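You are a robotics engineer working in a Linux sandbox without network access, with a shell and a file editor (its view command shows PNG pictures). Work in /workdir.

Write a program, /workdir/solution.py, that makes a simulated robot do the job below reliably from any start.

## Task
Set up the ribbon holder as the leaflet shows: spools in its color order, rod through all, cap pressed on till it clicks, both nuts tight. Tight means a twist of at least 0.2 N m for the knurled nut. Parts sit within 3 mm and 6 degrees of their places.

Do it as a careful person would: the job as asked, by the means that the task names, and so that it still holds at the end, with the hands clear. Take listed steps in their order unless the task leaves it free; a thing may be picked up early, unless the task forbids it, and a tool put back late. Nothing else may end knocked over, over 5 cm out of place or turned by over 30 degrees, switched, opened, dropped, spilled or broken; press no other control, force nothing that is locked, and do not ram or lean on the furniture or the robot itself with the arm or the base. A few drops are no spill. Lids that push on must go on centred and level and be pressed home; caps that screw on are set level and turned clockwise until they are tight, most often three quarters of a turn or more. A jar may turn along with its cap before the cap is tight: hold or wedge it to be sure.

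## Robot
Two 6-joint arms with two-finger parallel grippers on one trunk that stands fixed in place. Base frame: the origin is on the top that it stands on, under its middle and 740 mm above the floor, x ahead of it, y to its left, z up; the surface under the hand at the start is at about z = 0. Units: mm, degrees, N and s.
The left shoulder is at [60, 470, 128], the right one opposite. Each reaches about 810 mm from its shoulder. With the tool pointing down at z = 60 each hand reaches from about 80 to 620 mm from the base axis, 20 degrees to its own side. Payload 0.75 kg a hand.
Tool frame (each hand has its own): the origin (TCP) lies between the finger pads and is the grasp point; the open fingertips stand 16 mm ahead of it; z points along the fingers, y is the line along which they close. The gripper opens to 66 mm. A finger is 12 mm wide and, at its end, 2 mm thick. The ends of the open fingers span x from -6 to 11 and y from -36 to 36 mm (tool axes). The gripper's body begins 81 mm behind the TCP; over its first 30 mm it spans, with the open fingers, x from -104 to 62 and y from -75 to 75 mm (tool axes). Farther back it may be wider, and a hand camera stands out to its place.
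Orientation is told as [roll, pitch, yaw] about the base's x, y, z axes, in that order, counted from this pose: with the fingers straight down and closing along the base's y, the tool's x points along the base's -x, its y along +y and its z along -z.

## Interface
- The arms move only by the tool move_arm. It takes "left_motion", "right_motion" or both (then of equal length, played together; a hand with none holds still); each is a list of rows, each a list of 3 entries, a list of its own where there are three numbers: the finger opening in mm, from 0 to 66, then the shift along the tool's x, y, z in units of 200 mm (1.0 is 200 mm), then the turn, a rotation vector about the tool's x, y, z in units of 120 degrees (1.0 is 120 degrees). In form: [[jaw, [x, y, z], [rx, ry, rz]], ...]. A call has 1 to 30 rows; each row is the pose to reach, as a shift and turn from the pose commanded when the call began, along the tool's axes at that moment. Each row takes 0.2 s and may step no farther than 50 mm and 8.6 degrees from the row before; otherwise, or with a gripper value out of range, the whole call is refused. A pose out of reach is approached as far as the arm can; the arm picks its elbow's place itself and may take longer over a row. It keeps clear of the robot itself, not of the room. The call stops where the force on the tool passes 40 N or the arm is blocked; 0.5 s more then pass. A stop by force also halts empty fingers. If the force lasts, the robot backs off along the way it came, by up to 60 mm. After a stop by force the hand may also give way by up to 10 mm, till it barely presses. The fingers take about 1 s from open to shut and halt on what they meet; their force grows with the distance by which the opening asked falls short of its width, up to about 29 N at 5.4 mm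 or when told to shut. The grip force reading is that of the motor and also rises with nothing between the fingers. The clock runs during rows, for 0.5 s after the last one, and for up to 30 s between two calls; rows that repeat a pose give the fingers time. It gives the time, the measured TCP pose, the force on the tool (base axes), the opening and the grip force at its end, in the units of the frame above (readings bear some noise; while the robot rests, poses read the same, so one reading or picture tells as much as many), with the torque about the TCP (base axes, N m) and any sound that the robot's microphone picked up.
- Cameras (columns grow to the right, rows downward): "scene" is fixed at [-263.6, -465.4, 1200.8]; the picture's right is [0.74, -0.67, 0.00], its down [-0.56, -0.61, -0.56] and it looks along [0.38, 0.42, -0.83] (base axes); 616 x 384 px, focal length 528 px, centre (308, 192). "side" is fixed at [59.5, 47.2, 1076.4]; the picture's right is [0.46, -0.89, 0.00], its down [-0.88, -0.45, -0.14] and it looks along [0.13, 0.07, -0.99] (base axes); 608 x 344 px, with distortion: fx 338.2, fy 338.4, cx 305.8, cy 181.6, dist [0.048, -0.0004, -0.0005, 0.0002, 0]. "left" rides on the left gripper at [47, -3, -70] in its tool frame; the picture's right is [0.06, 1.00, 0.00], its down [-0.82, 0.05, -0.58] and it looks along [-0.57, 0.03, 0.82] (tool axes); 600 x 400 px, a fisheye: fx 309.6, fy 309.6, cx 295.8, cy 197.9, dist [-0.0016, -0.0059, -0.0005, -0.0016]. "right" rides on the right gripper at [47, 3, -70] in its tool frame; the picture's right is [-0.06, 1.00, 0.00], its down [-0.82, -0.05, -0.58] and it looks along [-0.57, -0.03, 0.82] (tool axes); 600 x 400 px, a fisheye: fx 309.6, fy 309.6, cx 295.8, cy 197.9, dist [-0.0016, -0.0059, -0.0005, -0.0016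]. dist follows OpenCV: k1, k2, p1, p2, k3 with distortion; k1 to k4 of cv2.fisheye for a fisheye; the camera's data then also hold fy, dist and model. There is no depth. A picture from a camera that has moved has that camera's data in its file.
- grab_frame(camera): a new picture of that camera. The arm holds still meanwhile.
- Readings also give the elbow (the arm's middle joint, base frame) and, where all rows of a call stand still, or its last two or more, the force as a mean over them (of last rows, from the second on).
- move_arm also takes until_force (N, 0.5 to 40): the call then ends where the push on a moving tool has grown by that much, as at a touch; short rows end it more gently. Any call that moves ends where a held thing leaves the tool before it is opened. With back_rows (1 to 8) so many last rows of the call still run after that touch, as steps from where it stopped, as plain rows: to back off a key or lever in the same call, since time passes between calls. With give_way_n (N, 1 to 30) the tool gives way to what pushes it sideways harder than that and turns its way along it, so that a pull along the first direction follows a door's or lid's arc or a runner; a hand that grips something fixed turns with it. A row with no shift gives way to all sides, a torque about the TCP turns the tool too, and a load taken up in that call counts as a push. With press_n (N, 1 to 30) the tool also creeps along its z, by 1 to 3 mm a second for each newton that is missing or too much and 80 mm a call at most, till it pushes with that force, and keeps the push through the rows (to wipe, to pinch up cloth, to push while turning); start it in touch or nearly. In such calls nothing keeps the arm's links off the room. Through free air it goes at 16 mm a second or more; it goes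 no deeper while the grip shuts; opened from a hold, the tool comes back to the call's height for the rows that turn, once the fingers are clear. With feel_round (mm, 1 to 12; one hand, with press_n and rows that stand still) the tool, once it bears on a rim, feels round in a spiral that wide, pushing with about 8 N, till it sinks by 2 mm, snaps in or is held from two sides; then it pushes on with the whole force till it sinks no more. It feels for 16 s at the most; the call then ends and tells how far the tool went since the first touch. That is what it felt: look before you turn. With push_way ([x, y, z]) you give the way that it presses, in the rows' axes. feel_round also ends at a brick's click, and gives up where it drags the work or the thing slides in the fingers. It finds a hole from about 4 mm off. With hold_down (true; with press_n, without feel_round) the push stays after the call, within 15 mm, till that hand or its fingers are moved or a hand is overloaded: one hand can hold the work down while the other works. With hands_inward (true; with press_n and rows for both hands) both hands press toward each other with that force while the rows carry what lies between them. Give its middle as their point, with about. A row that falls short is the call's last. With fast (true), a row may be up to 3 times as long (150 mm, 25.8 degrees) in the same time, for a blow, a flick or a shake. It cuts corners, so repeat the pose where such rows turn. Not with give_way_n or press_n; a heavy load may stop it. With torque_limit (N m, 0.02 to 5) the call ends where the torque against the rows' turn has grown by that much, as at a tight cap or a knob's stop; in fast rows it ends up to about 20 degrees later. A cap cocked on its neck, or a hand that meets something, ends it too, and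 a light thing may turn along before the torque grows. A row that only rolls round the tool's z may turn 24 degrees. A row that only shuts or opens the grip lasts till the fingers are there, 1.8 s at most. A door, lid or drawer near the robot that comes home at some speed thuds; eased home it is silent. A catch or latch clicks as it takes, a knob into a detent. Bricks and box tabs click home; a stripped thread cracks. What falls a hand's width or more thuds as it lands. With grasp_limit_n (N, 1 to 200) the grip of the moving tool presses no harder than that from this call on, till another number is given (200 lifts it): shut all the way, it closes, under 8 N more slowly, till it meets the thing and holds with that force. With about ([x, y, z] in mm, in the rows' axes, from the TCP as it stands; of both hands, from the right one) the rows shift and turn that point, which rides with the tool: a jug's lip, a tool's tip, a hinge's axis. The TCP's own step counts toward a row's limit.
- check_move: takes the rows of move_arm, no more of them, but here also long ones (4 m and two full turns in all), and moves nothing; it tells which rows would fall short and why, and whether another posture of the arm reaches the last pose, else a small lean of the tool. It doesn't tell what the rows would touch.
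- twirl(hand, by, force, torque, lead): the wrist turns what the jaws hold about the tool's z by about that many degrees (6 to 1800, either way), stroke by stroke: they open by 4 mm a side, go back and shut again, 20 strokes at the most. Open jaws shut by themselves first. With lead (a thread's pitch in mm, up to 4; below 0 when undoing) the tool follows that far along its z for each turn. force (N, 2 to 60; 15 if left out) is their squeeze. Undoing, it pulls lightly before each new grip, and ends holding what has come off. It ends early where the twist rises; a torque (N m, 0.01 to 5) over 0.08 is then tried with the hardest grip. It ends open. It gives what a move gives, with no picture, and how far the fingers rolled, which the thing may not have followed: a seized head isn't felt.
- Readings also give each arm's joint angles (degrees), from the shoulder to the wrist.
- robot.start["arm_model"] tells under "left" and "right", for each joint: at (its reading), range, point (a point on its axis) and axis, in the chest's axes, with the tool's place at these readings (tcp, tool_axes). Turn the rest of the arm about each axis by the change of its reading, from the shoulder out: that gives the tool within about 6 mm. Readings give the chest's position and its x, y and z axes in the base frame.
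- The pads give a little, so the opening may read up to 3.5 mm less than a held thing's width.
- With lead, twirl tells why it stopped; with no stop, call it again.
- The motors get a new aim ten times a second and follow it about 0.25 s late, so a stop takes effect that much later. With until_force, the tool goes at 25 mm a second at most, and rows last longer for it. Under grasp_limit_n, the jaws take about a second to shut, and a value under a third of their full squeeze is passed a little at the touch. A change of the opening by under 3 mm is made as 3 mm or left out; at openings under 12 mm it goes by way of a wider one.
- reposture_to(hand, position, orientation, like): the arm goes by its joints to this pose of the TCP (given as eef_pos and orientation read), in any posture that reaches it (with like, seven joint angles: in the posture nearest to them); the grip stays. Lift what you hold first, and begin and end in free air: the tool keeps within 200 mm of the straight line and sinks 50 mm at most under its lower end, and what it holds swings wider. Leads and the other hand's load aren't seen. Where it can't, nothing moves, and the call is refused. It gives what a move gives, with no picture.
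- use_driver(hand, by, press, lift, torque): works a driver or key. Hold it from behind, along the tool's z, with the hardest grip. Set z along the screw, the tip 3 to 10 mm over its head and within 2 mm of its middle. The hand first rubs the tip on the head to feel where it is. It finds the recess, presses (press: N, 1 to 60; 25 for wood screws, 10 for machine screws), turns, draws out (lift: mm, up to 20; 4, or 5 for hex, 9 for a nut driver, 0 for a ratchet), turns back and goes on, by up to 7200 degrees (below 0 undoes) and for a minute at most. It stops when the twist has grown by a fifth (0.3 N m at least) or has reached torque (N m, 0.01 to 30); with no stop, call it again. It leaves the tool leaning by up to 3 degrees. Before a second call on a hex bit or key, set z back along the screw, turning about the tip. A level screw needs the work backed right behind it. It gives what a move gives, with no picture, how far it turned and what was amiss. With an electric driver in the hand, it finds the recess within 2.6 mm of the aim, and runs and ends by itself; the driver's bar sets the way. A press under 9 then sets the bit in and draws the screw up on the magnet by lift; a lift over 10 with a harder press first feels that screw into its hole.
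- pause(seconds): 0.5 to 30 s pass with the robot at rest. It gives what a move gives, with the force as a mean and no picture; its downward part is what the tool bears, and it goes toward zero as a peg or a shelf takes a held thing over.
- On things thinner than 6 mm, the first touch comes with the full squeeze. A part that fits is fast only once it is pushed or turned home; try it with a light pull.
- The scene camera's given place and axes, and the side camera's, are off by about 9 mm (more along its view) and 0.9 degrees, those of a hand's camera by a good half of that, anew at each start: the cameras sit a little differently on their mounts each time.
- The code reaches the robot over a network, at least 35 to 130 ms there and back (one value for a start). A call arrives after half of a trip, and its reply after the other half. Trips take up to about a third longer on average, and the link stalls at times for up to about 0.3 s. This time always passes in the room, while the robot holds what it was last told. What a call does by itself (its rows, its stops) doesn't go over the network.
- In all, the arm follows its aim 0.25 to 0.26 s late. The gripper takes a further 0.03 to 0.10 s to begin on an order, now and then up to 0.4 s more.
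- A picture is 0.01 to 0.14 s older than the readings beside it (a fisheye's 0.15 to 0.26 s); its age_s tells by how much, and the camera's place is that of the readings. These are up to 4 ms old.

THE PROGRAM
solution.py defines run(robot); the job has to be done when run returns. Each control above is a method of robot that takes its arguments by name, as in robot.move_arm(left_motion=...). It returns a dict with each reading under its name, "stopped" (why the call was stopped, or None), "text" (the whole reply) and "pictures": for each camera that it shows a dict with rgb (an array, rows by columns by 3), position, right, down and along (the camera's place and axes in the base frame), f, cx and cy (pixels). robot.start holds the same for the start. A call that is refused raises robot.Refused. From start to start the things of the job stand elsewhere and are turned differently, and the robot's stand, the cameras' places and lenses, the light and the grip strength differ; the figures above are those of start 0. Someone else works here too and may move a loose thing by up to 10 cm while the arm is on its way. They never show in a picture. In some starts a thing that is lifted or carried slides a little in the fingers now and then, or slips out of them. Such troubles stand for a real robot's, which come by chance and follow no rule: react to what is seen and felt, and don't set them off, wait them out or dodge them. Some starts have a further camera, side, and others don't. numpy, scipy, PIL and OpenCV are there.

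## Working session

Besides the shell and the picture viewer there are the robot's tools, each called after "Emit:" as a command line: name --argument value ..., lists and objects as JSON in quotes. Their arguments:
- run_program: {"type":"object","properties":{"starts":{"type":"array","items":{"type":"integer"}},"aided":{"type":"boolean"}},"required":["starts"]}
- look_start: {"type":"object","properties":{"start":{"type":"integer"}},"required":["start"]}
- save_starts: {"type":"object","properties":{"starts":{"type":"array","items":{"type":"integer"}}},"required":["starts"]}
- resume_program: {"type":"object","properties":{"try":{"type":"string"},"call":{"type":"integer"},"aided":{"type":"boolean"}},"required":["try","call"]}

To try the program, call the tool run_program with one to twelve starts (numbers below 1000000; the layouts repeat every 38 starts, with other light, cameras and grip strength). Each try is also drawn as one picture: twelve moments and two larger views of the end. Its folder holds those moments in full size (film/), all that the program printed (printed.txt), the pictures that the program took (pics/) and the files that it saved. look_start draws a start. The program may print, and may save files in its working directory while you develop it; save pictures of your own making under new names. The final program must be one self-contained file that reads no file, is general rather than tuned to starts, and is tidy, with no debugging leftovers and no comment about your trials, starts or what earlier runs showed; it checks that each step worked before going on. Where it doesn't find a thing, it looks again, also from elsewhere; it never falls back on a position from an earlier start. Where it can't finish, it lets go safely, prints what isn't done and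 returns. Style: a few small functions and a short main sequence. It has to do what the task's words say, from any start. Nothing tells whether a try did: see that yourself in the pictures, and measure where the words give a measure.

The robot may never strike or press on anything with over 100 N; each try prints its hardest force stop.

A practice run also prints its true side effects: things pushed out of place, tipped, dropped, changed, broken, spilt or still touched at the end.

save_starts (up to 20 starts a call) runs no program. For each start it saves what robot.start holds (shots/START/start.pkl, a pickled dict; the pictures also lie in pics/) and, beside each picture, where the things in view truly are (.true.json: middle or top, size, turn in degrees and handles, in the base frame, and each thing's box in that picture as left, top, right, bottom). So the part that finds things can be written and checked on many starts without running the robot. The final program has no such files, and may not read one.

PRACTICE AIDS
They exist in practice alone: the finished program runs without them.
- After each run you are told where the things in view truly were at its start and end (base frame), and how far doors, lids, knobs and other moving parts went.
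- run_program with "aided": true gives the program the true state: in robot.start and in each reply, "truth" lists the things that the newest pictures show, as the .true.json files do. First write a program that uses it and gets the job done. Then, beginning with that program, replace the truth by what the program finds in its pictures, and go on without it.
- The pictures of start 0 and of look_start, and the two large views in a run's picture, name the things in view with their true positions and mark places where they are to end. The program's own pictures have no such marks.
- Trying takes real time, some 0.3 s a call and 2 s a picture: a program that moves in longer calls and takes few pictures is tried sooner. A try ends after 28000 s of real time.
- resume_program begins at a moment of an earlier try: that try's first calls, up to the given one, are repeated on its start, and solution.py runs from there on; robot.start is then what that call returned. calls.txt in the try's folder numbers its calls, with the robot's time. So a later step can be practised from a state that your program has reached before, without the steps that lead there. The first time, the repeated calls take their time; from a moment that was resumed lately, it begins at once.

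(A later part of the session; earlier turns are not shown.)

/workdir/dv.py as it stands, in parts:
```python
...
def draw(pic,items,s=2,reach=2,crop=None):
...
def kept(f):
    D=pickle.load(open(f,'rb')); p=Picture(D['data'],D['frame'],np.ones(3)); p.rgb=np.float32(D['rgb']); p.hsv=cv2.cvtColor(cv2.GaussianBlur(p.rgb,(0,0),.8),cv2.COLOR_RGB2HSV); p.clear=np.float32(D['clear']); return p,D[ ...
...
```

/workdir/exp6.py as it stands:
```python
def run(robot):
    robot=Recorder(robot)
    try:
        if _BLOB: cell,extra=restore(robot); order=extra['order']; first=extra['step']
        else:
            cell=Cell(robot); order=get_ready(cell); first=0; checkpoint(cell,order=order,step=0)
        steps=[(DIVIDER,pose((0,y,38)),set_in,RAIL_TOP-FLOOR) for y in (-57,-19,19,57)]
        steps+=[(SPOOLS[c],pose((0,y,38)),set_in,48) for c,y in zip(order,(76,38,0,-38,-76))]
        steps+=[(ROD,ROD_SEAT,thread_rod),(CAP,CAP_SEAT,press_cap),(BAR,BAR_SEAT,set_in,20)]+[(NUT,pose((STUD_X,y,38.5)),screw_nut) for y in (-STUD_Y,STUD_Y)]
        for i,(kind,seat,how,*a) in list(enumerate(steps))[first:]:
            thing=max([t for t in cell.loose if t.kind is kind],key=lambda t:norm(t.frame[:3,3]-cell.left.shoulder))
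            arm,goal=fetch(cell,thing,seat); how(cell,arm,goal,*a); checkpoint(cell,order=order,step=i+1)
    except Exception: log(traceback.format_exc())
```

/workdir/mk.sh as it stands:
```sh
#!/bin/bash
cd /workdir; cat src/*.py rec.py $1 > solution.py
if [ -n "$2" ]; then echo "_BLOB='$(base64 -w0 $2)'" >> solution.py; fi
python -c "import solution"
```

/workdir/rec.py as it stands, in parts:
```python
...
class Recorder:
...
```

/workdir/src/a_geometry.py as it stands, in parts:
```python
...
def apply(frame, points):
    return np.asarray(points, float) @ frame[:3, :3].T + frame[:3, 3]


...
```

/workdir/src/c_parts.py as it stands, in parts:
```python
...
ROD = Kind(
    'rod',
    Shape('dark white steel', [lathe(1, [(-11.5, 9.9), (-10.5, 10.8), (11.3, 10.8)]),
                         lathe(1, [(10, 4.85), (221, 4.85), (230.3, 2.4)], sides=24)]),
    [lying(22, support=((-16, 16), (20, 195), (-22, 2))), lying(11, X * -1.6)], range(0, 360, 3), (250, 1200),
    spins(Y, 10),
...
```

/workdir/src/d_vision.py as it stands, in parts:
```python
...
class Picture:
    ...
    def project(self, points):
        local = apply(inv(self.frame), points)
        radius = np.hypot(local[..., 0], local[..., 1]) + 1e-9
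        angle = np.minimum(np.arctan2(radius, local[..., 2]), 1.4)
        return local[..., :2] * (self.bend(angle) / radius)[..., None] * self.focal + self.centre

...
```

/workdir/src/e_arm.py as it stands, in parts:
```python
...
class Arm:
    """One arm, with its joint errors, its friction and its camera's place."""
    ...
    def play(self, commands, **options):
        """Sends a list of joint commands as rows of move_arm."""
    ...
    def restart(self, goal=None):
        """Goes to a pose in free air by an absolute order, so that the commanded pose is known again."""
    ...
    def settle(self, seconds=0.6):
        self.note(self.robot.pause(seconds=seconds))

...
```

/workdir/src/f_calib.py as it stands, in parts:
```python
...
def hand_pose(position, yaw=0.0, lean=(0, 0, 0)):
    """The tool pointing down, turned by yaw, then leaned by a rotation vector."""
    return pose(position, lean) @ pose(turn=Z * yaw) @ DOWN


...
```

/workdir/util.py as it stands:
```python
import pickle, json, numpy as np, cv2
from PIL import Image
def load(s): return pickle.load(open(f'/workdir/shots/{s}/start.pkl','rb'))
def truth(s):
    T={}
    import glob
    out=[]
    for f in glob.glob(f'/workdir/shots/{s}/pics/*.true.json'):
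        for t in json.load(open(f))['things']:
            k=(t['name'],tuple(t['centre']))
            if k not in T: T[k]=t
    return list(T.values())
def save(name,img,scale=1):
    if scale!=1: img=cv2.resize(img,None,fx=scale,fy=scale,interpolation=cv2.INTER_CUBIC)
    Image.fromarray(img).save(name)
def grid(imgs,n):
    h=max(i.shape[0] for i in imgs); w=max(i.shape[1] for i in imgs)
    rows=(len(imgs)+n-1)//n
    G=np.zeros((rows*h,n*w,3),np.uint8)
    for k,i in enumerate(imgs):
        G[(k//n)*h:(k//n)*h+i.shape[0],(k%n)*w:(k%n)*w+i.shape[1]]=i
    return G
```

View /workdir/v/a.png

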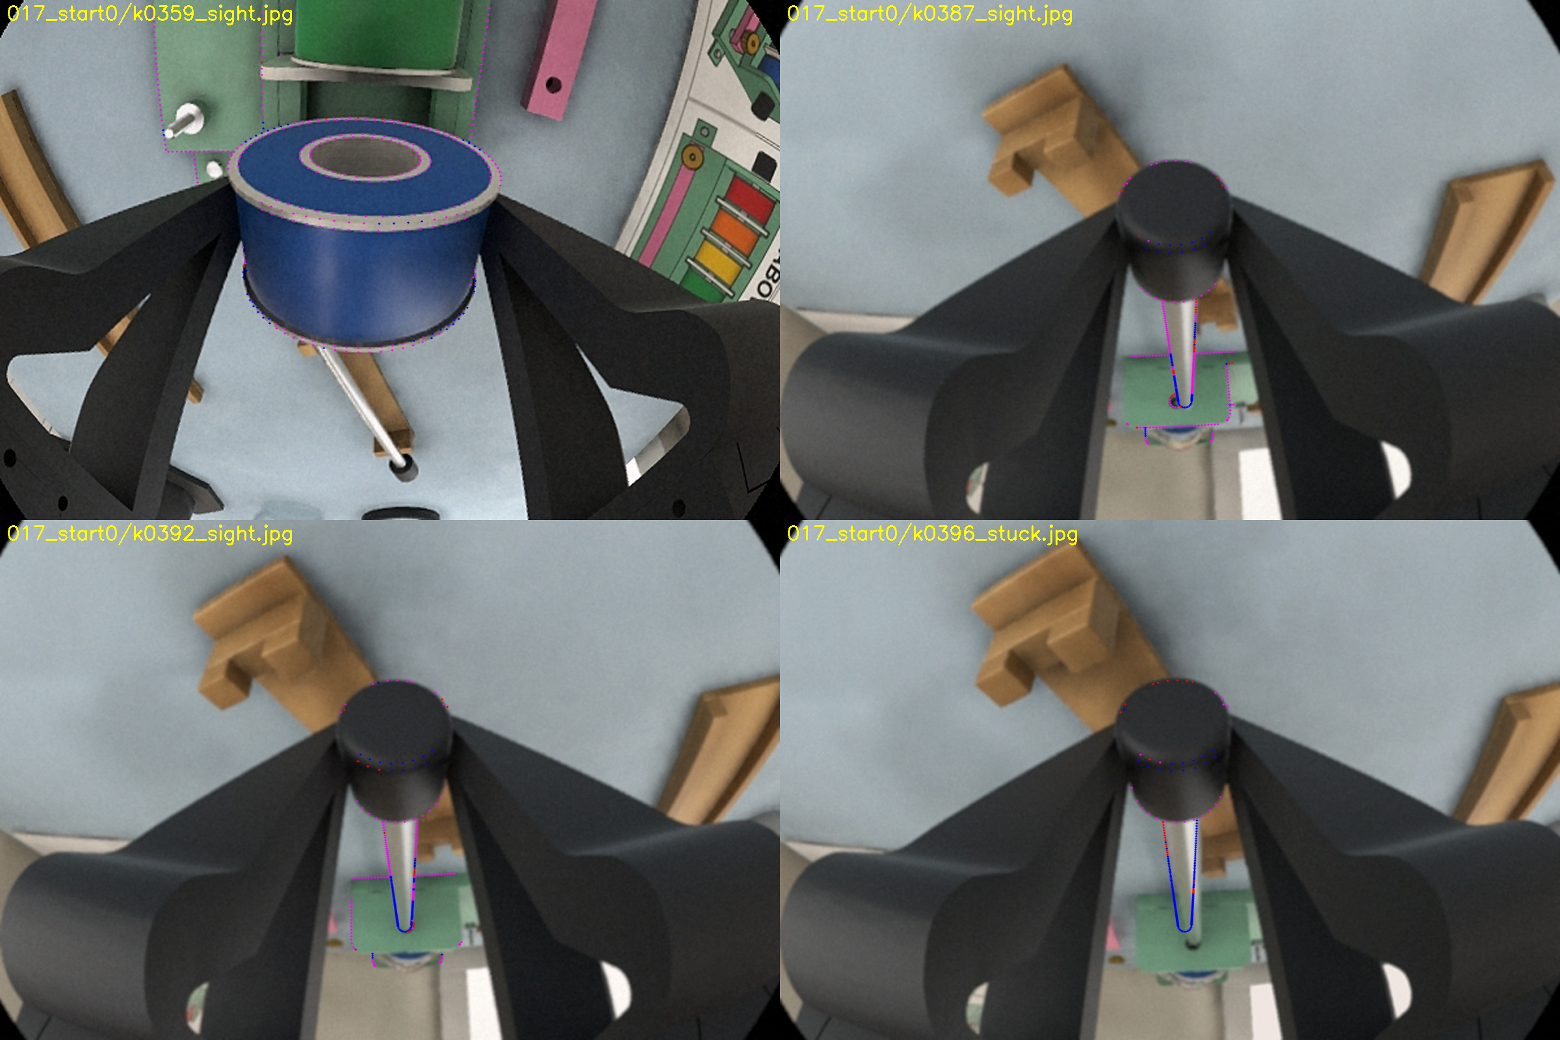

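```bash
cd /workdir && cat > t36.py <<'E'
from dv import *
ims=[]
for f in sorted(glob.glob('runs/017_start0/k03[789]*.pkl'))[1:]:
    p,F=kept(f); t=p.project(apply(F[0],Y*225)); x,y=t.round().astype(int); print(f,t)
    ims.append(draw(p,[],s=6,crop=(x-32,y-45,x+32,y+25))); 
    im=draw(p,[(ROD.shape,F[0])],s=6,crop=(x-32,y-45,x+32,y+25)); ims.append(im)
save('v/a.png',grid(ims[0::2]+ims[1::2],4))
M=pickle.load(open('runs/014_start2/moves.pkl','rb'))
for a,c,b,o,t in M[:26]:
    k=max(0,len(c)-4)
    print('ang',b[:5].round(),'last move',(c[-1]-c[k]).round(1)[1:5],'lag',(c[-1]-b).round(2))
E
python t36.py
```

```text
runs/017_start0/k0379_seen.pkl [308.52 277.93]
runs/017_start0/k0387_sight.pkl [311.04 308.63]
runs/017_start0/k0392_sight.pkl [310.88 311.89]
runs/017_start0/k0396_stuck.pkl [310.88 311.89]
ang [51. 17. 71. -0. 94.] last move [ 4.6 -5.8 -0.   1.1] lag [ 0.41 -0.24 -0.67 -0.04 -0.1  -0.07]
ang [42. 15. 87. 12. 81.] last move [-0.4  3.4  2.7 -3. ] lag [-0.23 -2.15  0.08  0.29 -0.19  0.19]
ang [ 63.   3.  98. -15.  69.] last move [-1.9  2.2 -4.2 -2.2] lag [ 0.22 -1.83 -0.09 -0.31  0.05 -0.01]
ang [ 72.   1. 113. -34.  54.] last move [-0.3  2.7 -3.2 -2.8] lag [ 0.04 -1.64 -0.   -0.22 -0.3  -0.37]
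ang [ 53. -16. 118.  -3.  50.] last move [-1.9  1.   3.5 -0.8] lag [-0.21 -1.53  0.08  0.17 -0.29 -0.49]
ang [42. 16. 86. 12. 79.] last move [ 6.  -6.7  2.7  5.8] lag [-0.16 -0.12 -1.14  0.15  0.57  0.07]
ang [ 64.  17.  88. -18.  76.] last move [-0.2  1.4 -4.6 -1.2] lag [ 0.17 -2.45  0.38 -0.24 -0.28  0.12]
ang [46. 11. 95.  8. 68.] last move [-1.3  2.2  4.8 -2.2] lag [-0.12 -2.16  0.36  0.24 -0.52  0.3 ]
ang [ 17. -23. 109.  -3.  90.] last move [-4.  -2.  -2.2  5.6] lag [-0.37 -1.15 -0.84 -0.03  0.19  0.02]
ang [ 39. -36. 119.  -3.  94.] last move [-0.4  0.3  0.   0.2] lag [ 0.   -0.9   0.07  0.13  0.4   0.01]
ang [ 66. -10. 100.  11.  94.] last move [ 1.7 -1.6  0.7  0.3] lag [ 0.13  0.13 -0.98  0.2   0.4  -0.41]
ang [ 56. -11. 100.  -3.  89.] last move [-0.2  0.1 -3.2 -1.9] lag [ 0.14 -1.53 -0.53 -0.43 -0.43  0.26]
ang [48. 14. 69. -3. 95.] last move [ 5.5 -7.6 -0.1  2.1] lag [ 0.07 -0.36 -0.82 -0.13  0.38  0.13]
ang [24.  9. 77. -6. 85.] last move [ 1.5 -1.2  0.  -1.2] lag [-0.22 -0.9  -0.36  0.05 -0.33 -0.38]
ang [-2. 11. 74. -3. 93.] last move [ 1.5 -2.2  0.1  2. ] lag [ 0.02 -0.18 -1.12  0.02  0.64 -0.05]
ang [  6. -14. 102.  -3.  90.] last move [-4.6  4.6 -0.  -0. ] lag [ 0.3  -1.41  0.13  0.1  -0.41  0.22]
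ang [ 19. -34. 117.  -3.  94.] last move [-4.6  3.1  0.1  1.5] lag [-0.14 -0.83  0.17 -0.01  0.11 -0.02]
ang [ 17. -22. 109.  -3.  90.] last move [ 4.1 -3.1 -0.1 -0.9] lag [-0.28  0.37 -1.16 -0.22 -0.14 -0.05]
ang [ 61.  -8. 126.  -3.  60.] last move [ 3.6 -1.4 -0.  -3.4] lag [ 0.23  0.39 -1.12 -0.09 -0.28  0.06]
ang [ 61.  -5. 128.  -3.  55.] last move [ 1.5  1.4  0.  -2.8] lag [ 0.08  0.37 -0.23  0.06  0.   -0.18]
ang [ 61.  -5. 128.  -3.  56.] last move [ 0.3  0.3 -0.3 -0.3] lag [-0.21 -0.01 -0.05 -0.04  0.01  0.16]
ang [ 61.  -5. 128.  -3.  56.] last move [0.3 0.3 0.  0. ] lag [-0.17 -0.3  -0.05 -0.06  0.1  -0.06]
ang [ 61.  -3. 130.  -3.  51.] last move [ 1.1  0.9  0.  -2.2] lag [-0.09  0.24  0.06  0.18 -0.33 -0.33]
ang [ 61.  -3. 130.  -3.  51.] last move [0. 0. 0. 0.] lag [-0.06  0.12  0.06  0.2  -0.33 -0.33]
ang [ 61.  -6. 127.  -3.  57.] last move [-1.7 -1.5  0.   3.2] lag [-0.   -1.76 -0.78 -0.12  0.3   0.19]
ang [54. 27. 81. -3. 70.] last move [ 2.   5.5 -0.  -7.2] lag [-0.14 -0.09 -0.22  0.11 -0.12  0.03]
```

View /workdir/v/a.png

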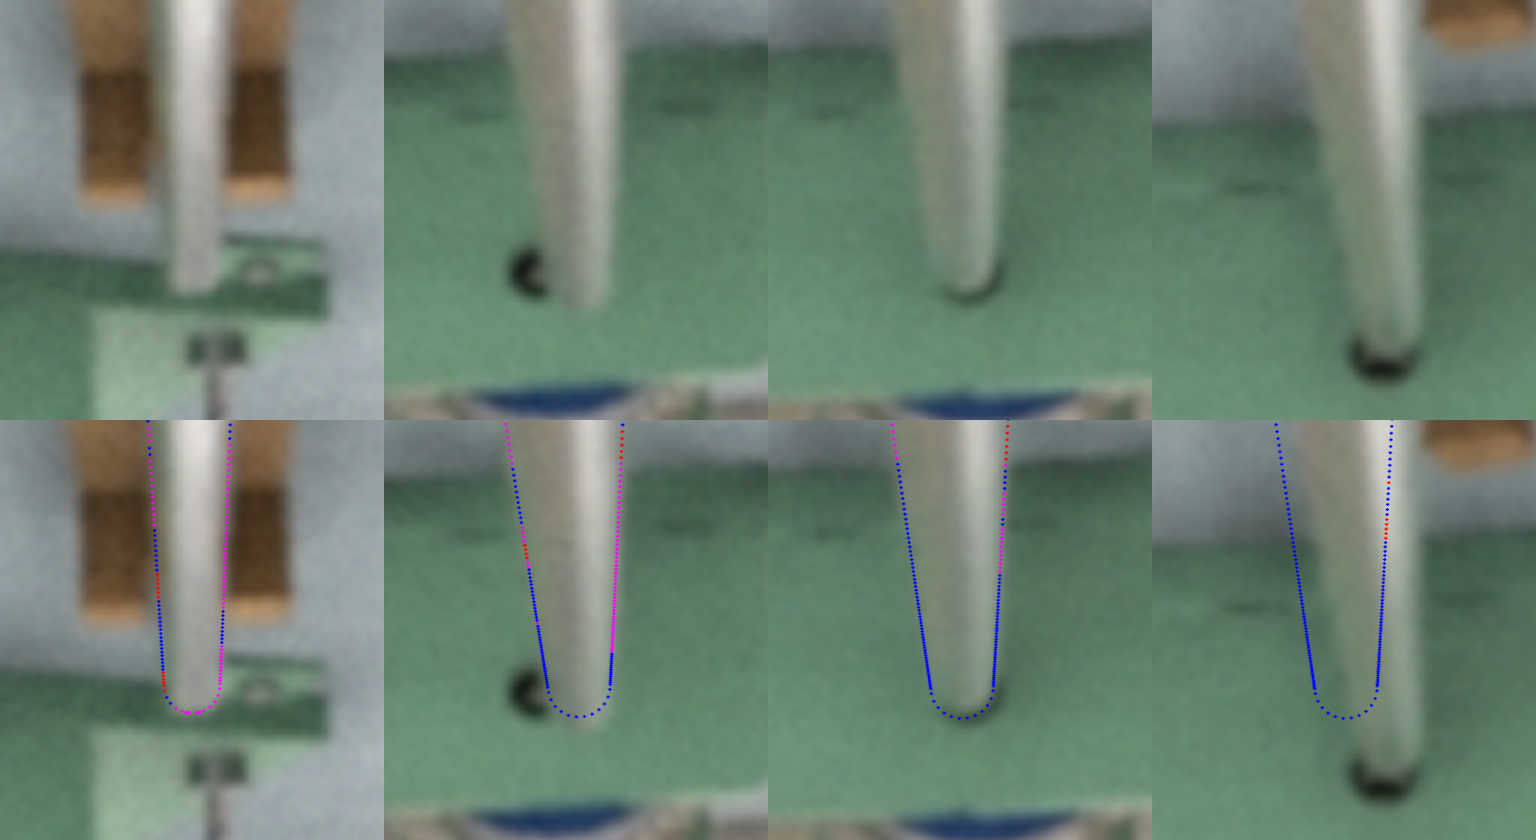

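```bash
cd /workdir && cat >> rec.py <<'E'
_MOVES=[]
_play=Arm.play
def _logged(s,commands,**o):
    a=s.angles.copy(); c0=s.command.copy(); _play(s,commands,**o)
    _MOVES.append(dict(n=_REC[0].n,side=s.side,a=a,c0=c0,c=np.array(commands),b=s.angles.copy(),f=s.force,bias=s.bias.copy(),fr=s.friction.copy(),held=s.thing and s.thing.kind.name,tool=s.tool,stop=s.reply['stopped']))
Arm.play=_logged
def dump(): pickle.dump(_MOVES,open('moves.pkl','wb'))
E
echo "    dump()" >> exp6.py; ./mk.sh exp6.py runs/016_start0/ck0346.pkl
```

```text
(no output)
```

Emit:
resume_program --try "016_start0" --call 346

```text
start 0: the program ran to its end; ended at 612 s after 50 calls; force stops 0; side effects: rd rod is still touched; picture: runs/018_start0/film.png
truly, at the start (base frame, mm): spool divider middle [158.0, 368.0, 27.0], turned -61.0 degrees; spool divider middle [174.0, 338.0, 27.0], turned -61.0 degrees; spool divider middle [191.0, 308.0, 27.0], turned -61.0 degrees; spool divider middle [207.0, 279.0, 27.0], turned -61.0 degrees; small ribbon spool middle [168.0, -135.0, 33.0], turned -160.0 degrees; small ribbon spool middle [112.0, 20.0, 33.0], turned -160.0 degrees; small ribbon spool middle [187.0, -186.0, 33.0], turned -160.0 degrees; small ribbon spool middle [131.0, -31.0, 33.0], turned -160.0 degrees; small ribbon spool middle [149.0, -83.0, 33.0], turned -160.0 degrees; spool rod middle [355.0, -167.0, 22.0], turned -158.0 degrees; guide bar middle [436.0, 134.0, 6.0], turned -96.0 degrees; rod cap middle [309.0, 354.0, 11.0], turned -156.0 degrees; knurled nut middle [468.0, 377.0, 7.0], turned 56.0 degrees; knurled nut middle [303.0, 461.0, 7.0], turned 140.0 degrees; divider block middle [183.0, 323.0, 8.0], turned -61.0 degrees; spool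 cradle middle [148.0, -83.0, 7.0], turned -70.0 degrees
truly, at the end (base frame, mm): spool divider middle [348.0, 167.0, 34.0], turned -90.0 degrees; spool divider middle [348.0, 129.0, 34.0], turned -90.0 degrees; spool divider middle [349.0, 91.0, 34.0], turned -90.0 degrees; spool divider middle [347.0, 53.0, 34.0], turned -90.0 degrees; small ribbon spool middle [347.0, 185.0, 40.0], turned 0.0 degrees; small ribbon spool middle [350.0, 147.0, 40.0], turned -180.0 degrees; small ribbon spool middle [347.0, 108.0, 40.0], turned 0.0 degrees; small ribbon spool middle [350.0, 70.0, 40.0], turned 179.0 degrees; small ribbon spool middle [350.0, 34.0, 40.0], turned 180.0 degrees; spool rod middle [351.0, -112.0, 30.0], turned 156.0 degrees; guide bar middle [436.0, 134.0, 6.0], turned -96.0 degrees; rod cap middle [309.0, 354.0, 11.0], turned -156.0 degrees; knurled nut middle [468.0, 377.0, 7.0], turned 56.0 degrees; knurled nut middle [303.0, 461.0, 7.0], turned 140.0 degrees; rod rest middle [355.0, -169.0, 12.0], turned -68.0 degrees; spool cradle middle [149.0, -83.0, 7.0], turned -70.0 degrees
```

```bash
cd /workdir && cut -c1-170 runs/018_start0/notes.txt | sed -n '5,13p;18,27p'; cat > t37.py <<'E'
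from dv import *
M=pickle.load(open(sys.argv[1]+'/moves.pkl','rb'))
for m in M:
    if int(sys.argv[2])<=m['n']<=int(sys.argv[3]):
        J=[1,2,4]
        print(m['n'],m['side'][0],len(m['c']),'ang',m['b'][J].round(),'moved',(m['b']-m['a'])[J],'cmd moved',(m['c'][-1]-m['c0'])[J],'lag',(m['c'][-1]-m['b'])[J],'bias',m['bias'][J],'fr',m['fr'][J],'F',m['f'].round())
E
python t37.py runs/018_start0 349 370
```

```text
 359   sight 0.81 222 [-0.7 -0.  -0.3 -0.1 -0.1 -0. ] | holder 0.9 83 [-0.2  0.1 -0.3 -0.   0.1 -0.1]
 361   run up 2 [-0.2  0.6 -1. ]
 362   entering [ 0.   1.2 43.8 -0.2 -0.2 -0. ] [ 2.8 -4.8  2.4]
 363   going 34 [ 0.   0.9 38.8 -0.5 -0.4 -0. ] [ 2.3 -4.   4. ]
 364   going 26 [ 0.7  1.2 32.1 -0.4 -0.3 -0. ] [-3.2  5.2 -0.8]
 365   going 18 [ 0.5  1.5 24.2 -0.4 -0.2 -0. ] [-2.8  6.3 -0.3]
 366   going 10 [ 0.7  1.8 17.4 -0.4 -0.3 -0. ] [-3.3  4.3  0.9]
 367   going 2 [ 1.4 -0.4 10.3 -0.6 -0.4  0. ] [ 1.  -1.1  2.6]
 368   down [ 2.   0.2  6.7 -0.6 -0.5 -0. ] [-0.6  1.5  1.8]
 381   run up 1 [0.4 0.8 0.9]
 383   closed 20.7 [ 0.1 -0.   0.9 -0.   0.1  0.3] [ 1.1 -0.6  3.9]
 388   sight 0.21 49 [-0.2  0.5  0.1 -0.   1.2  1.2] | holder 0.87 90 [ 1.6 -0.1 -0.2 -0.1 -0.1 -0.4]
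 389   run up 1 [ 0.7 -1.  -0.6]
 389   tip [   1.9 -110.2   37.8]
 391   sight 0.26 62 [-0.3 -0.4  0.9  0.1 -1.2 -0.7] | holder 0.92 76 [ 1.7 -0.1 -0.2 -0.1 -0.  -0.4]
 393   run up 2 [-0.6 -0.8 -0.8]
 393   tip [  -0.2 -110.    38.5]
 394   tip -85 [  6.7 -99.8  28.6] head [   7.5 -330.    38. ] [ -5.6 -20.7   3.3]
 396 Traceback (most recent call last):
349 l 13 ang [49. 40. 91.] moved [ 19.54 -34.63  15.53] cmd moved [ 20.52 -34.13  15.36] lag [-1.58 -0.31 -0.05] bias [-1.61 -0.34 -0.1 ] fr [0.92 0.48 0.24] F [  2. -12.   3.]
352 l 9 ang [49. 46. 87.] moved [ 0.02  5.9  -4.73] cmd moved [ 1.37  5.54 -4.53] lag [-0.23 -0.68  0.11] bias [-1.13 -0.57  0.05] fr [0.81 0.43 0.21] F [ 1. -7.  4.]
353 l 6 ang [50. 47. 84.] moved [ 0.75  1.91 -3.03] cmd moved [ 0.74  2.61 -3.45] lag [-0.24  0.02 -0.31] bias [-1.08 -0.84  0.18] fr [0.82 0.36 0.17] F [ 0. -3.  3.]
354 l 2 ang [50. 48. 83.] moved [ 0.    0.18 -0.26] cmd moved [0. 0. 0.] lag [-0.24 -0.16 -0.05] bias [-1.07 -0.69  0.09] fr [0.82 0.42 0.21] F [-0.  1.  6.]
355 l 5 ang [50. 43. 89.] moved [-0.   -4.59  5.37] cmd moved [-2.46 -5.18  5.38] lag [-2.7  -0.75 -0.04] bias [-1.07 -0.69  0.09] fr [0.82 0.42 0.21] F [-1.  4. -5.]
357 l 12 ang [38. 56. 86.] moved [-11.76  13.29  -2.86] cmd moved [-10.59  15.25  -3.22] lag [-1.53  1.2  -0.4 ] bias [-1.31 -0.58 -0.01] fr [0.92 0.38 0.17] F [ 2. -6.  2.]
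360 l 6 ang [38. 60. 84.] moved [-0.18  3.31 -1.88] cmd moved [-0.46  2.37 -1.93] lag [-1.8   0.18 -0.42] bias [-1.81 -0.08 -0.12] fr [0.8 0.5 0.2] F [ 2. -4.  0.]
361 l 9 ang [37. 60. 83.] moved [-1.09  0.49 -0.74] cmd moved [-0.33 -0.1  -0.04] lag [-1.05 -0.41  0.28] bias [-2.05 -0.16 -0.15] fr [0.7  0.47 0.21] F [ 4. -7.  2.]
362 l 4 ang [37. 62. 82.] moved [ 0.03  1.33 -1.47] cmd moved [ 0.44  1.06 -1.41] lag [-0.63 -0.69  0.34] bias [-1.96 -0.37  0.04] fr [0.74 0.38 0.13] F [ 3. -5.  2.]
363 l 4 ang [37. 62. 81.] moved [ 0.01  0.94 -1.21] cmd moved [ 0.3   1.01 -1.31] lag [-0.34 -0.61  0.24] bias [-1.96 -0.37  0.04] fr [0.74 0.38 0.13] F [ 2. -4.  4.]
364 l 5 ang [37. 63. 80.] moved [ 0.37  0.64 -0.92] cmd moved [ 0.34  0.95 -1.29] lag [-0.38 -0.31 -0.13] bias [-1.96 -0.37  0.04] fr [0.74 0.38 0.13] F [-3.  5. -1.]
365 l 5 ang [37. 64. 78.] moved [ 0.29  1.01 -1.29] cmd moved [ 0.38  0.89 -1.26] lag [-0.29 -0.44 -0.1 ] bias [-1.96 -0.37  0.04] fr [0.74 0.38 0.13] F [-3.  6. -0.]
366 l 5 ang [38. 65. 77.] moved [ 0.31  0.77 -1.09] cmd moved [ 0.41  0.83 -1.24] lag [-0.19 -0.38 -0.25] bias [-1.96 -0.37  0.04] fr [0.74 0.38 0.13] F [-3.  4.  1.]
367 l 5 ang [38. 65. 76.] moved [ 0.66  0.21 -1.11] cmd moved [ 0.45  0.77 -1.21] lag [-0.4   0.18 -0.36] bias [-1.96 -0.37  0.04] fr [0.74 0.38 0.13] F [ 1. -1.  3.]
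368 l 4 ang [38. 66. 76.] moved [ 0.11  0.51 -0.69] cmd moved [ 0.18  0.27 -0.45] lag [-0.34 -0.06 -0.12] bias [-1.96 -0.37  0.04] fr [0.74 0.38 0.13] F [-1.  2.  2.]
369 l 2 ang [39. 66. 76.] moved [0.02 0.02 0.02] cmd moved [0. 0. 0.] lag [-0.36 -0.08 -0.14] bias [-1.96 -0.37  0.04] fr [0.74 0.38 0.13] F [-0.  0.  2.]
370 l 6 ang [36. 61. 82.] moved [-2.34 -4.36  6.94] cmd moved [-4.48 -5.63  7.39] lag [-2.49 -1.35  0.31] bias [-1.96 -0.37  0.04] fr [0.74 0.38 0.13] F [-0.  2. -4.]
```

```bash
cd /workdir && cat > exp9.py <<'E'
def run(robot):
    robot=Recorder(robot); L=Arm(robot,'left'); L.base=np.eye(4)
    L.restart(hand_pose((330,170,170),-46)); c=L.command.copy(); out=[]
    for rep,(step,n,rows) in enumerate(((.25,24,1),(-.25,24,1),(.25,24,1),(-.25,24,1),(1.5,4,4),(-1.5,4,4),(1.5,4,4),(-1.5,4,4),(1.5,4,1),(-1.5,4,1))):
        for k in range(n):
            cs=[c+step*np.array([1,1,1,1,-1,1])*(i+1)/rows for i in range(rows)]; c=cs[-1]
            L.play(cs+[c]); out.append((rep,c,L.angles.copy(),L.force))
        L.settle(3); out.append((-1,c,L.angles.copy(),L.force))
    pickle.dump(out,open('sweep.pkl','wb'))
E
./mk.sh exp9.py
```

```text
(no output)
```

Emit:
run_program --starts '[0,7]'

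```text
start 0: the program ran to its end; ended at 160 s after 131 calls; force stops 0; side effects: none; picture: runs/019_start0/film.png
truly, at the start (base frame, mm): spool divider middle [158.0, 368.0, 27.0], turned -61.0 degrees; spool divider middle [174.0, 338.0, 27.0], turned -61.0 degrees; spool divider middle [191.0, 308.0, 27.0], turned -61.0 degrees; spool divider middle [207.0, 279.0, 27.0], turned -61.0 degrees; small ribbon spool middle [168.0, -135.0, 33.0], turned -160.0 degrees; small ribbon spool middle [112.0, 20.0, 33.0], turned -160.0 degrees; small ribbon spool middle [187.0, -186.0, 33.0], turned -160.0 degrees; small ribbon spool middle [131.0, -31.0, 33.0], turned -160.0 degrees; small ribbon spool middle [149.0, -83.0, 33.0], turned -160.0 degrees; spool rod middle [355.0, -167.0, 22.0], turned -158.0 degrees; guide bar middle [436.0, 134.0, 6.0], turned -96.0 degrees; rod cap middle [309.0, 354.0, 11.0], turned -156.0 degrees; knurled nut middle [468.0, 377.0, 7.0], turned 56.0 degrees; knurled nut middle [303.0, 461.0, 7.0], turned 140.0 degrees; divider block middle [183.0, 323.0, 8.0], turned -61.0 degrees; spool cradle middle [148.0, -83.0, 7.0], turned -70.0 degrees
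truly, at the end (base frame, mm): spool divider middle [158.0, 368.0, 27.0], turned -61.0 degrees; spool divider middle [174.0, 338.0, 27.0], turned -61.0 degrees; spool divider middle [191.0, 308.0, 27.0], turned -61.0 degrees; spool divider middle [207.0, 279.0, 27.0], turned -61.0 degrees; small ribbon spool middle [168.0, -135.0, 33.0], turned -160.0 degrees; small ribbon spool middle [112.0, 20.0, 33.0], turned -160.0 degrees; small ribbon spool middle [187.0, -186.0, 33.0], turned -160.0 degrees; small ribbon spool middle [131.0, -31.0, 33.0], turned -160.0 degrees; small ribbon spool middle [149.0, -83.0, 33.0], turned -160.0 degrees; spool rod middle [355.0, -167.0, 22.0], turned -158.0 degrees; guide bar middle [436.0, 134.0, 6.0], turned -96.0 degrees; rod cap middle [309.0, 354.0, 11.0], turned -156.0 degrees; knurled nut middle [468.0, 377.0, 7.0], turned 56.0 degrees; knurled nut middle [303.0, 461.0, 7.0], turned 140.0 degrees; divider block middle [183.0, 323.0, 8.0], turned -61.0 degrees; leaflet middle [601.0, 127.0, 133.0], turned -93.0 degrees

start 7: the program ran to its end; ended at 162 s after 131 calls; force stops 0; side effects: none; picture: runs/019_start7/film.png
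truly, at the start (base frame, mm): spool divider middle [177.0, 286.0, 27.0], turned -84.0 degrees; spool divider middle [180.0, 253.0, 27.0], turned -84.0 degrees; spool divider middle [184.0, 219.0, 27.0], turned -84.0 degrees; spool divider middle [187.0, 185.0, 27.0], turned -84.0 degrees; small ribbon spool middle [263.0, -266.0, 33.0], turned -169.0 degrees; small ribbon spool middle [232.0, -104.0, 33.0], turned -169.0 degrees; small ribbon spool middle [273.0, -320.0, 33.0], turned -169.0 degrees; small ribbon spool middle [242.0, -158.0, 33.0], turned -169.0 degrees; small ribbon spool middle [252.0, -212.0, 33.0], turned -169.0 degrees; spool rod middle [370.0, -149.0, 22.0], turned 172.0 degrees; guide bar middle [447.0, 149.0, 6.0], turned -87.0 degrees; rod cap middle [377.0, 344.0, 11.0], turned 160.0 degrees; knurled nut middle [406.0, 410.0, 7.0], turned -141.0 degrees; knurled nut middle [360.0, 470.0, 7.0], turned 110.0 degrees; rod rest middle [370.0, -151.0, 12.0], turned -98.0 degrees; spool cradle middle [251.0, -212.0, 7.0], turned -79.0 degrees
truly, at the end (base frame, mm): spool divider middle [177.0, 286.0, 27.0], turned -84.0 degrees; spool divider middle [180.0, 253.0, 27.0], turned -84.0 degrees; spool divider middle [184.0, 219.0, 27.0], turned -84.0 degrees; spool divider middle [187.0, 185.0, 27.0], turned -84.0 degrees; small ribbon spool middle [263.0, -266.0, 33.0], turned -169.0 degrees; small ribbon spool middle [232.0, -104.0, 33.0], turned -169.0 degrees; small ribbon spool middle [273.0, -320.0, 33.0], turned -169.0 degrees; small ribbon spool middle [242.0, -158.0, 33.0], turned -169.0 degrees; small ribbon spool middle [252.0, -212.0, 33.0], turned -169.0 degrees; spool rod middle [370.0, -149.0, 22.0], turned 172.0 degrees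; guide bar middle [447.0, 149.0, 6.0], turned -87.0 degrees; rod cap middle [377.0, 344.0, 11.0], turned 160.0 degrees; knurled nut middle [406.0, 410.0, 7.0], turned -141.0 degrees; knurled nut middle [360.0, 470.0, 7.0], turned 110.0 degrees; divider block middle [182.0, 236.0, 8.0], turned -84.0 degrees; rod rest middle [370.0, -151.0, 12.0], turned -98.0 degrees
```

```bash
cd /workdir; ls; wc -l src/*; cat mk.sh; cat rec.py; cat exp6.py; cat exp9.py
```

```text
ds.py
dv.py
exp6.py
exp7.py
exp8.py
exp9.py
mk.sh
old
pics
rec.py
runs
shots
show.py
solution.py
src
start0
t33.py
t34.py
t35.py
t36.py
t37.py
util.py
v
   58 src/a_geometry.py
   99 src/b_shapes.py
  117 src/c_parts.py
  280 src/d_vision.py
  207 src/e_arm.py
   89 src/f_calib.py
  206 src/g_cell.py
  199 src/h_handle.py
   73 src/i_steps.py
 1328 total
#!/bin/bash
cd /workdir; cat src/*.py rec.py $1 > solution.py
if [ -n "$2" ]; then echo "_BLOB='$(base64 -w0 $2)'" >> solution.py; fi
python -c "import solution"
import pickle, time, traceback, base64
class Recorder:
    def __init__(s,robot): s._r=robot; s.start=robot.start; s.Refused=robot.Refused; s.n=0; s.last=robot.start; s.truth={}; _REC.append(s)
    def __getattr__(s,name):
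        f=getattr(s._r,name)
        def call(**kw):
            try: r=f(**kw)
            finally: s.n+=1
            if 'clock' in r: s.last=r
            if r.get('truth'): s.truth=r['truth']
            t=r.get('text','')
            for line in t.split('\n'):
                if name!='check_move' and line.strip() and not line.startswith(('clock','left_','right_','chest','left joints allow','right joints allow')) and name!='grab_frame': log('  TEXT',name,line[:300])
            if name=='check_move' and 'every row is in reach' not in t: log('  CHECK',t[t.find('(row'):][:120].replace('\n',' '))
            return r
        return call
_LOG=[None]; _REC=[]; _KEPT=[0]; _T0=time.time()
def log(*a):
    if _LOG[0] is None: _LOG[0]=open('notes.txt','w',buffering=1); np.set_printoptions(suppress=True,linewidth=220,precision=1)
    print('%4d'%(_REC[0].n if _REC else 0),*[round(float(x),2) if isinstance(x,(float,np.floating)) else x for x in a],file=_LOG[0])
def keep(tag,pic,items,s=2):
    im=cv2.resize(np.clip(pic.rgb*170,0,255).astype(np.uint8),None,fx=s,fy=s,interpolation=cv2.INTER_CUBIC)
    for sh,T in items:
        P,f,n,w=match_edges(pic,sh,T,2)
        px=pic.project(apply(T,P)) if len(P) else []
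        for a,b,ww in zip(px,f,w):
            ok=ww>.3 and np.linalg.norm(a-b)<1
            cv2.circle(im,tuple(np.round(((a+.5)*s-.5)*16).astype(int).tolist()),16,(255,0,255) if ok else (255,0,0) if ww>.3 else (0,0,255),-1,cv2.LINE_AA,4)
    name='k%04d_%s'%(_REC[0].n,tag)
    cv2.imwrite(name+'.jpg',im[...,::-1])
    pickle.dump(dict(data=pic.data,frame=pic.frame,rgb=np.float16(pic.rgb),clear=pic.clear>.5,frames=[T for _,T in items],truth=_REC[0].truth),open(name+'.pkl','wb'))
_KINDS={k.name:k for k in (*SPOOLS.values(),DIVIDER,ROD,CAP,BAR,NUT)}
def checkpoint(cell,**extra):
    things=cell.loose+cell.seated
    th=lambda t:(t.kind.name,t.frame,t.support and t.support[1])
    arms=[{**{k:v for k,v in a.__dict__.items() if k not in('robot','reply','thing')},'thing':None if a.thing is None else things.index(a.thing)} for a in cell.arms]
    sup=[(k.name,f) for sh,f in cell.fixed for k in _KINDS.values() if k.rests[0][1] is sh]
    pickle.dump(dict(n=_REC[0].n,arms=arms,loose=[th(t) for t in cell.loose],seated=[th(t) for t in cell.seated],leaflet=cell.leaflet,sup=sup,extra=extra),open('ck%04d.pkl'%_REC[0].n,'wb'))
    log('CHECKPOINT',extra,'real',round(time.time()-_T0),'clock',_REC[0].last['clock'])
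def restore(robot):
    D=pickle.loads(base64.b64decode(_BLOB)); robot.n=D['n']
    cell=Cell.__new__(Cell); cell.views=[]; cell.drawn=D['extra'].get('step',0)>0
    def th(name,frame,sup):
        t=Thing(_KINDS[name],frame); t.support=None if sup is None else (t.kind.rests[0][1],sup); return t
    cell.loose=[th(*t) for t in D['loose']]; cell.seated=[th(*t) for t in D['seated']]; cell.leaflet=D['leaflet']
    cell.fixed=[(HOLDER,ORIGIN),(LEAFLET,cell.leaflet)]+[(_KINDS[n].rests[0][1],f) for n,f in D['sup']]
    arms=[]
    for d in D['arms']:
        a=Arm.__new__(Arm); a.__dict__.update(d); a.robot=robot; a.thing=None if d['thing'] is None else (cell.loose+cell.seated)[d['thing']]; a.reply=robot.start; arms.append(a)
    cell.arms=cell.left,cell.right=tuple(arms)
    return cell,D['extra']
_BLOB=None
_MOVES=[]
_play=Arm.play
def _logged(s,commands,**o):
    a=s.angles.copy(); c0=s.command.copy(); _play(s,commands,**o)
    _MOVES.append(dict(n=_REC[0].n,side=s.side,a=a,c0=c0,c=np.array(commands),b=s.angles.copy(),f=s.force,bias=s.bias.copy(),fr=s.friction.copy(),held=s.thing and s.thing.kind.name,tool=s.tool,stop=s.reply['stopped']))
Arm.play=_logged
def dump(): pickle.dump(_MOVES,open('moves.pkl','wb'))
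def run(robot):
    robot=Recorder(robot)
    try:
        if _BLOB: cell,extra=restore(robot); order=extra['order']; first=extra['step']
        else:
            cell=Cell(robot); order=get_ready(cell); first=0; checkpoint(cell,order=order,step=0)
        steps=[(DIVIDER,pose((0,y,38)),set_in,RAIL_TOP-FLOOR) for y in (-57,-19,19,57)]
        steps+=[(SPOOLS[c],pose((0,y,38)),set_in,48) for c,y in zip(order,(76,38,0,-38,-76))]
        steps+=[(ROD,ROD_SEAT,thread_rod),(CAP,CAP_SEAT,press_cap),(BAR,BAR_SEAT,set_in,20)]+[(NUT,pose((STUD_X,y,38.5)),screw_nut) for y in (-STUD_Y,STUD_Y)]
        for i,(kind,seat,how,*a) in list(enumerate(steps))[first:]:
            thing=max([t for t in cell.loose if t.kind is kind],key=lambda t:norm(t.frame[:3,3]-cell.left.shoulder))
            arm,goal=fetch(cell,thing,seat); how(cell,arm,goal,*a); checkpoint(cell,order=order,step=i+1)
    except Exception: log(traceback.format_exc())
    dump()
def run(robot):
    robot=Recorder(robot); L=Arm(robot,'left'); L.base=np.eye(4)
    L.restart(hand_pose((330,170,170),-46)); c=L.command.copy(); out=[]
    for rep,(step,n,rows) in enumerate(((.25,24,1),(-.25,24,1),(.25,24,1),(-.25,24,1),(1.5,4,4),(-1.5,4,4),(1.5,4,4),(-1.5,4,4),(1.5,4,1),(-1.5,4,1))):
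        for k in range(n):
            cs=[c+step*np.array([1,1,1,1,-1,1])*(i+1)/rows for i in range(rows)]; c=cs[-1]
            L.play(cs+[c]); out.append((rep,c,L.angles.copy(),L.force))
        L.settle(3); out.append((-1,c,L.angles.copy(),L.force))
    pickle.dump(out,open('sweep.pkl','wb'))
```

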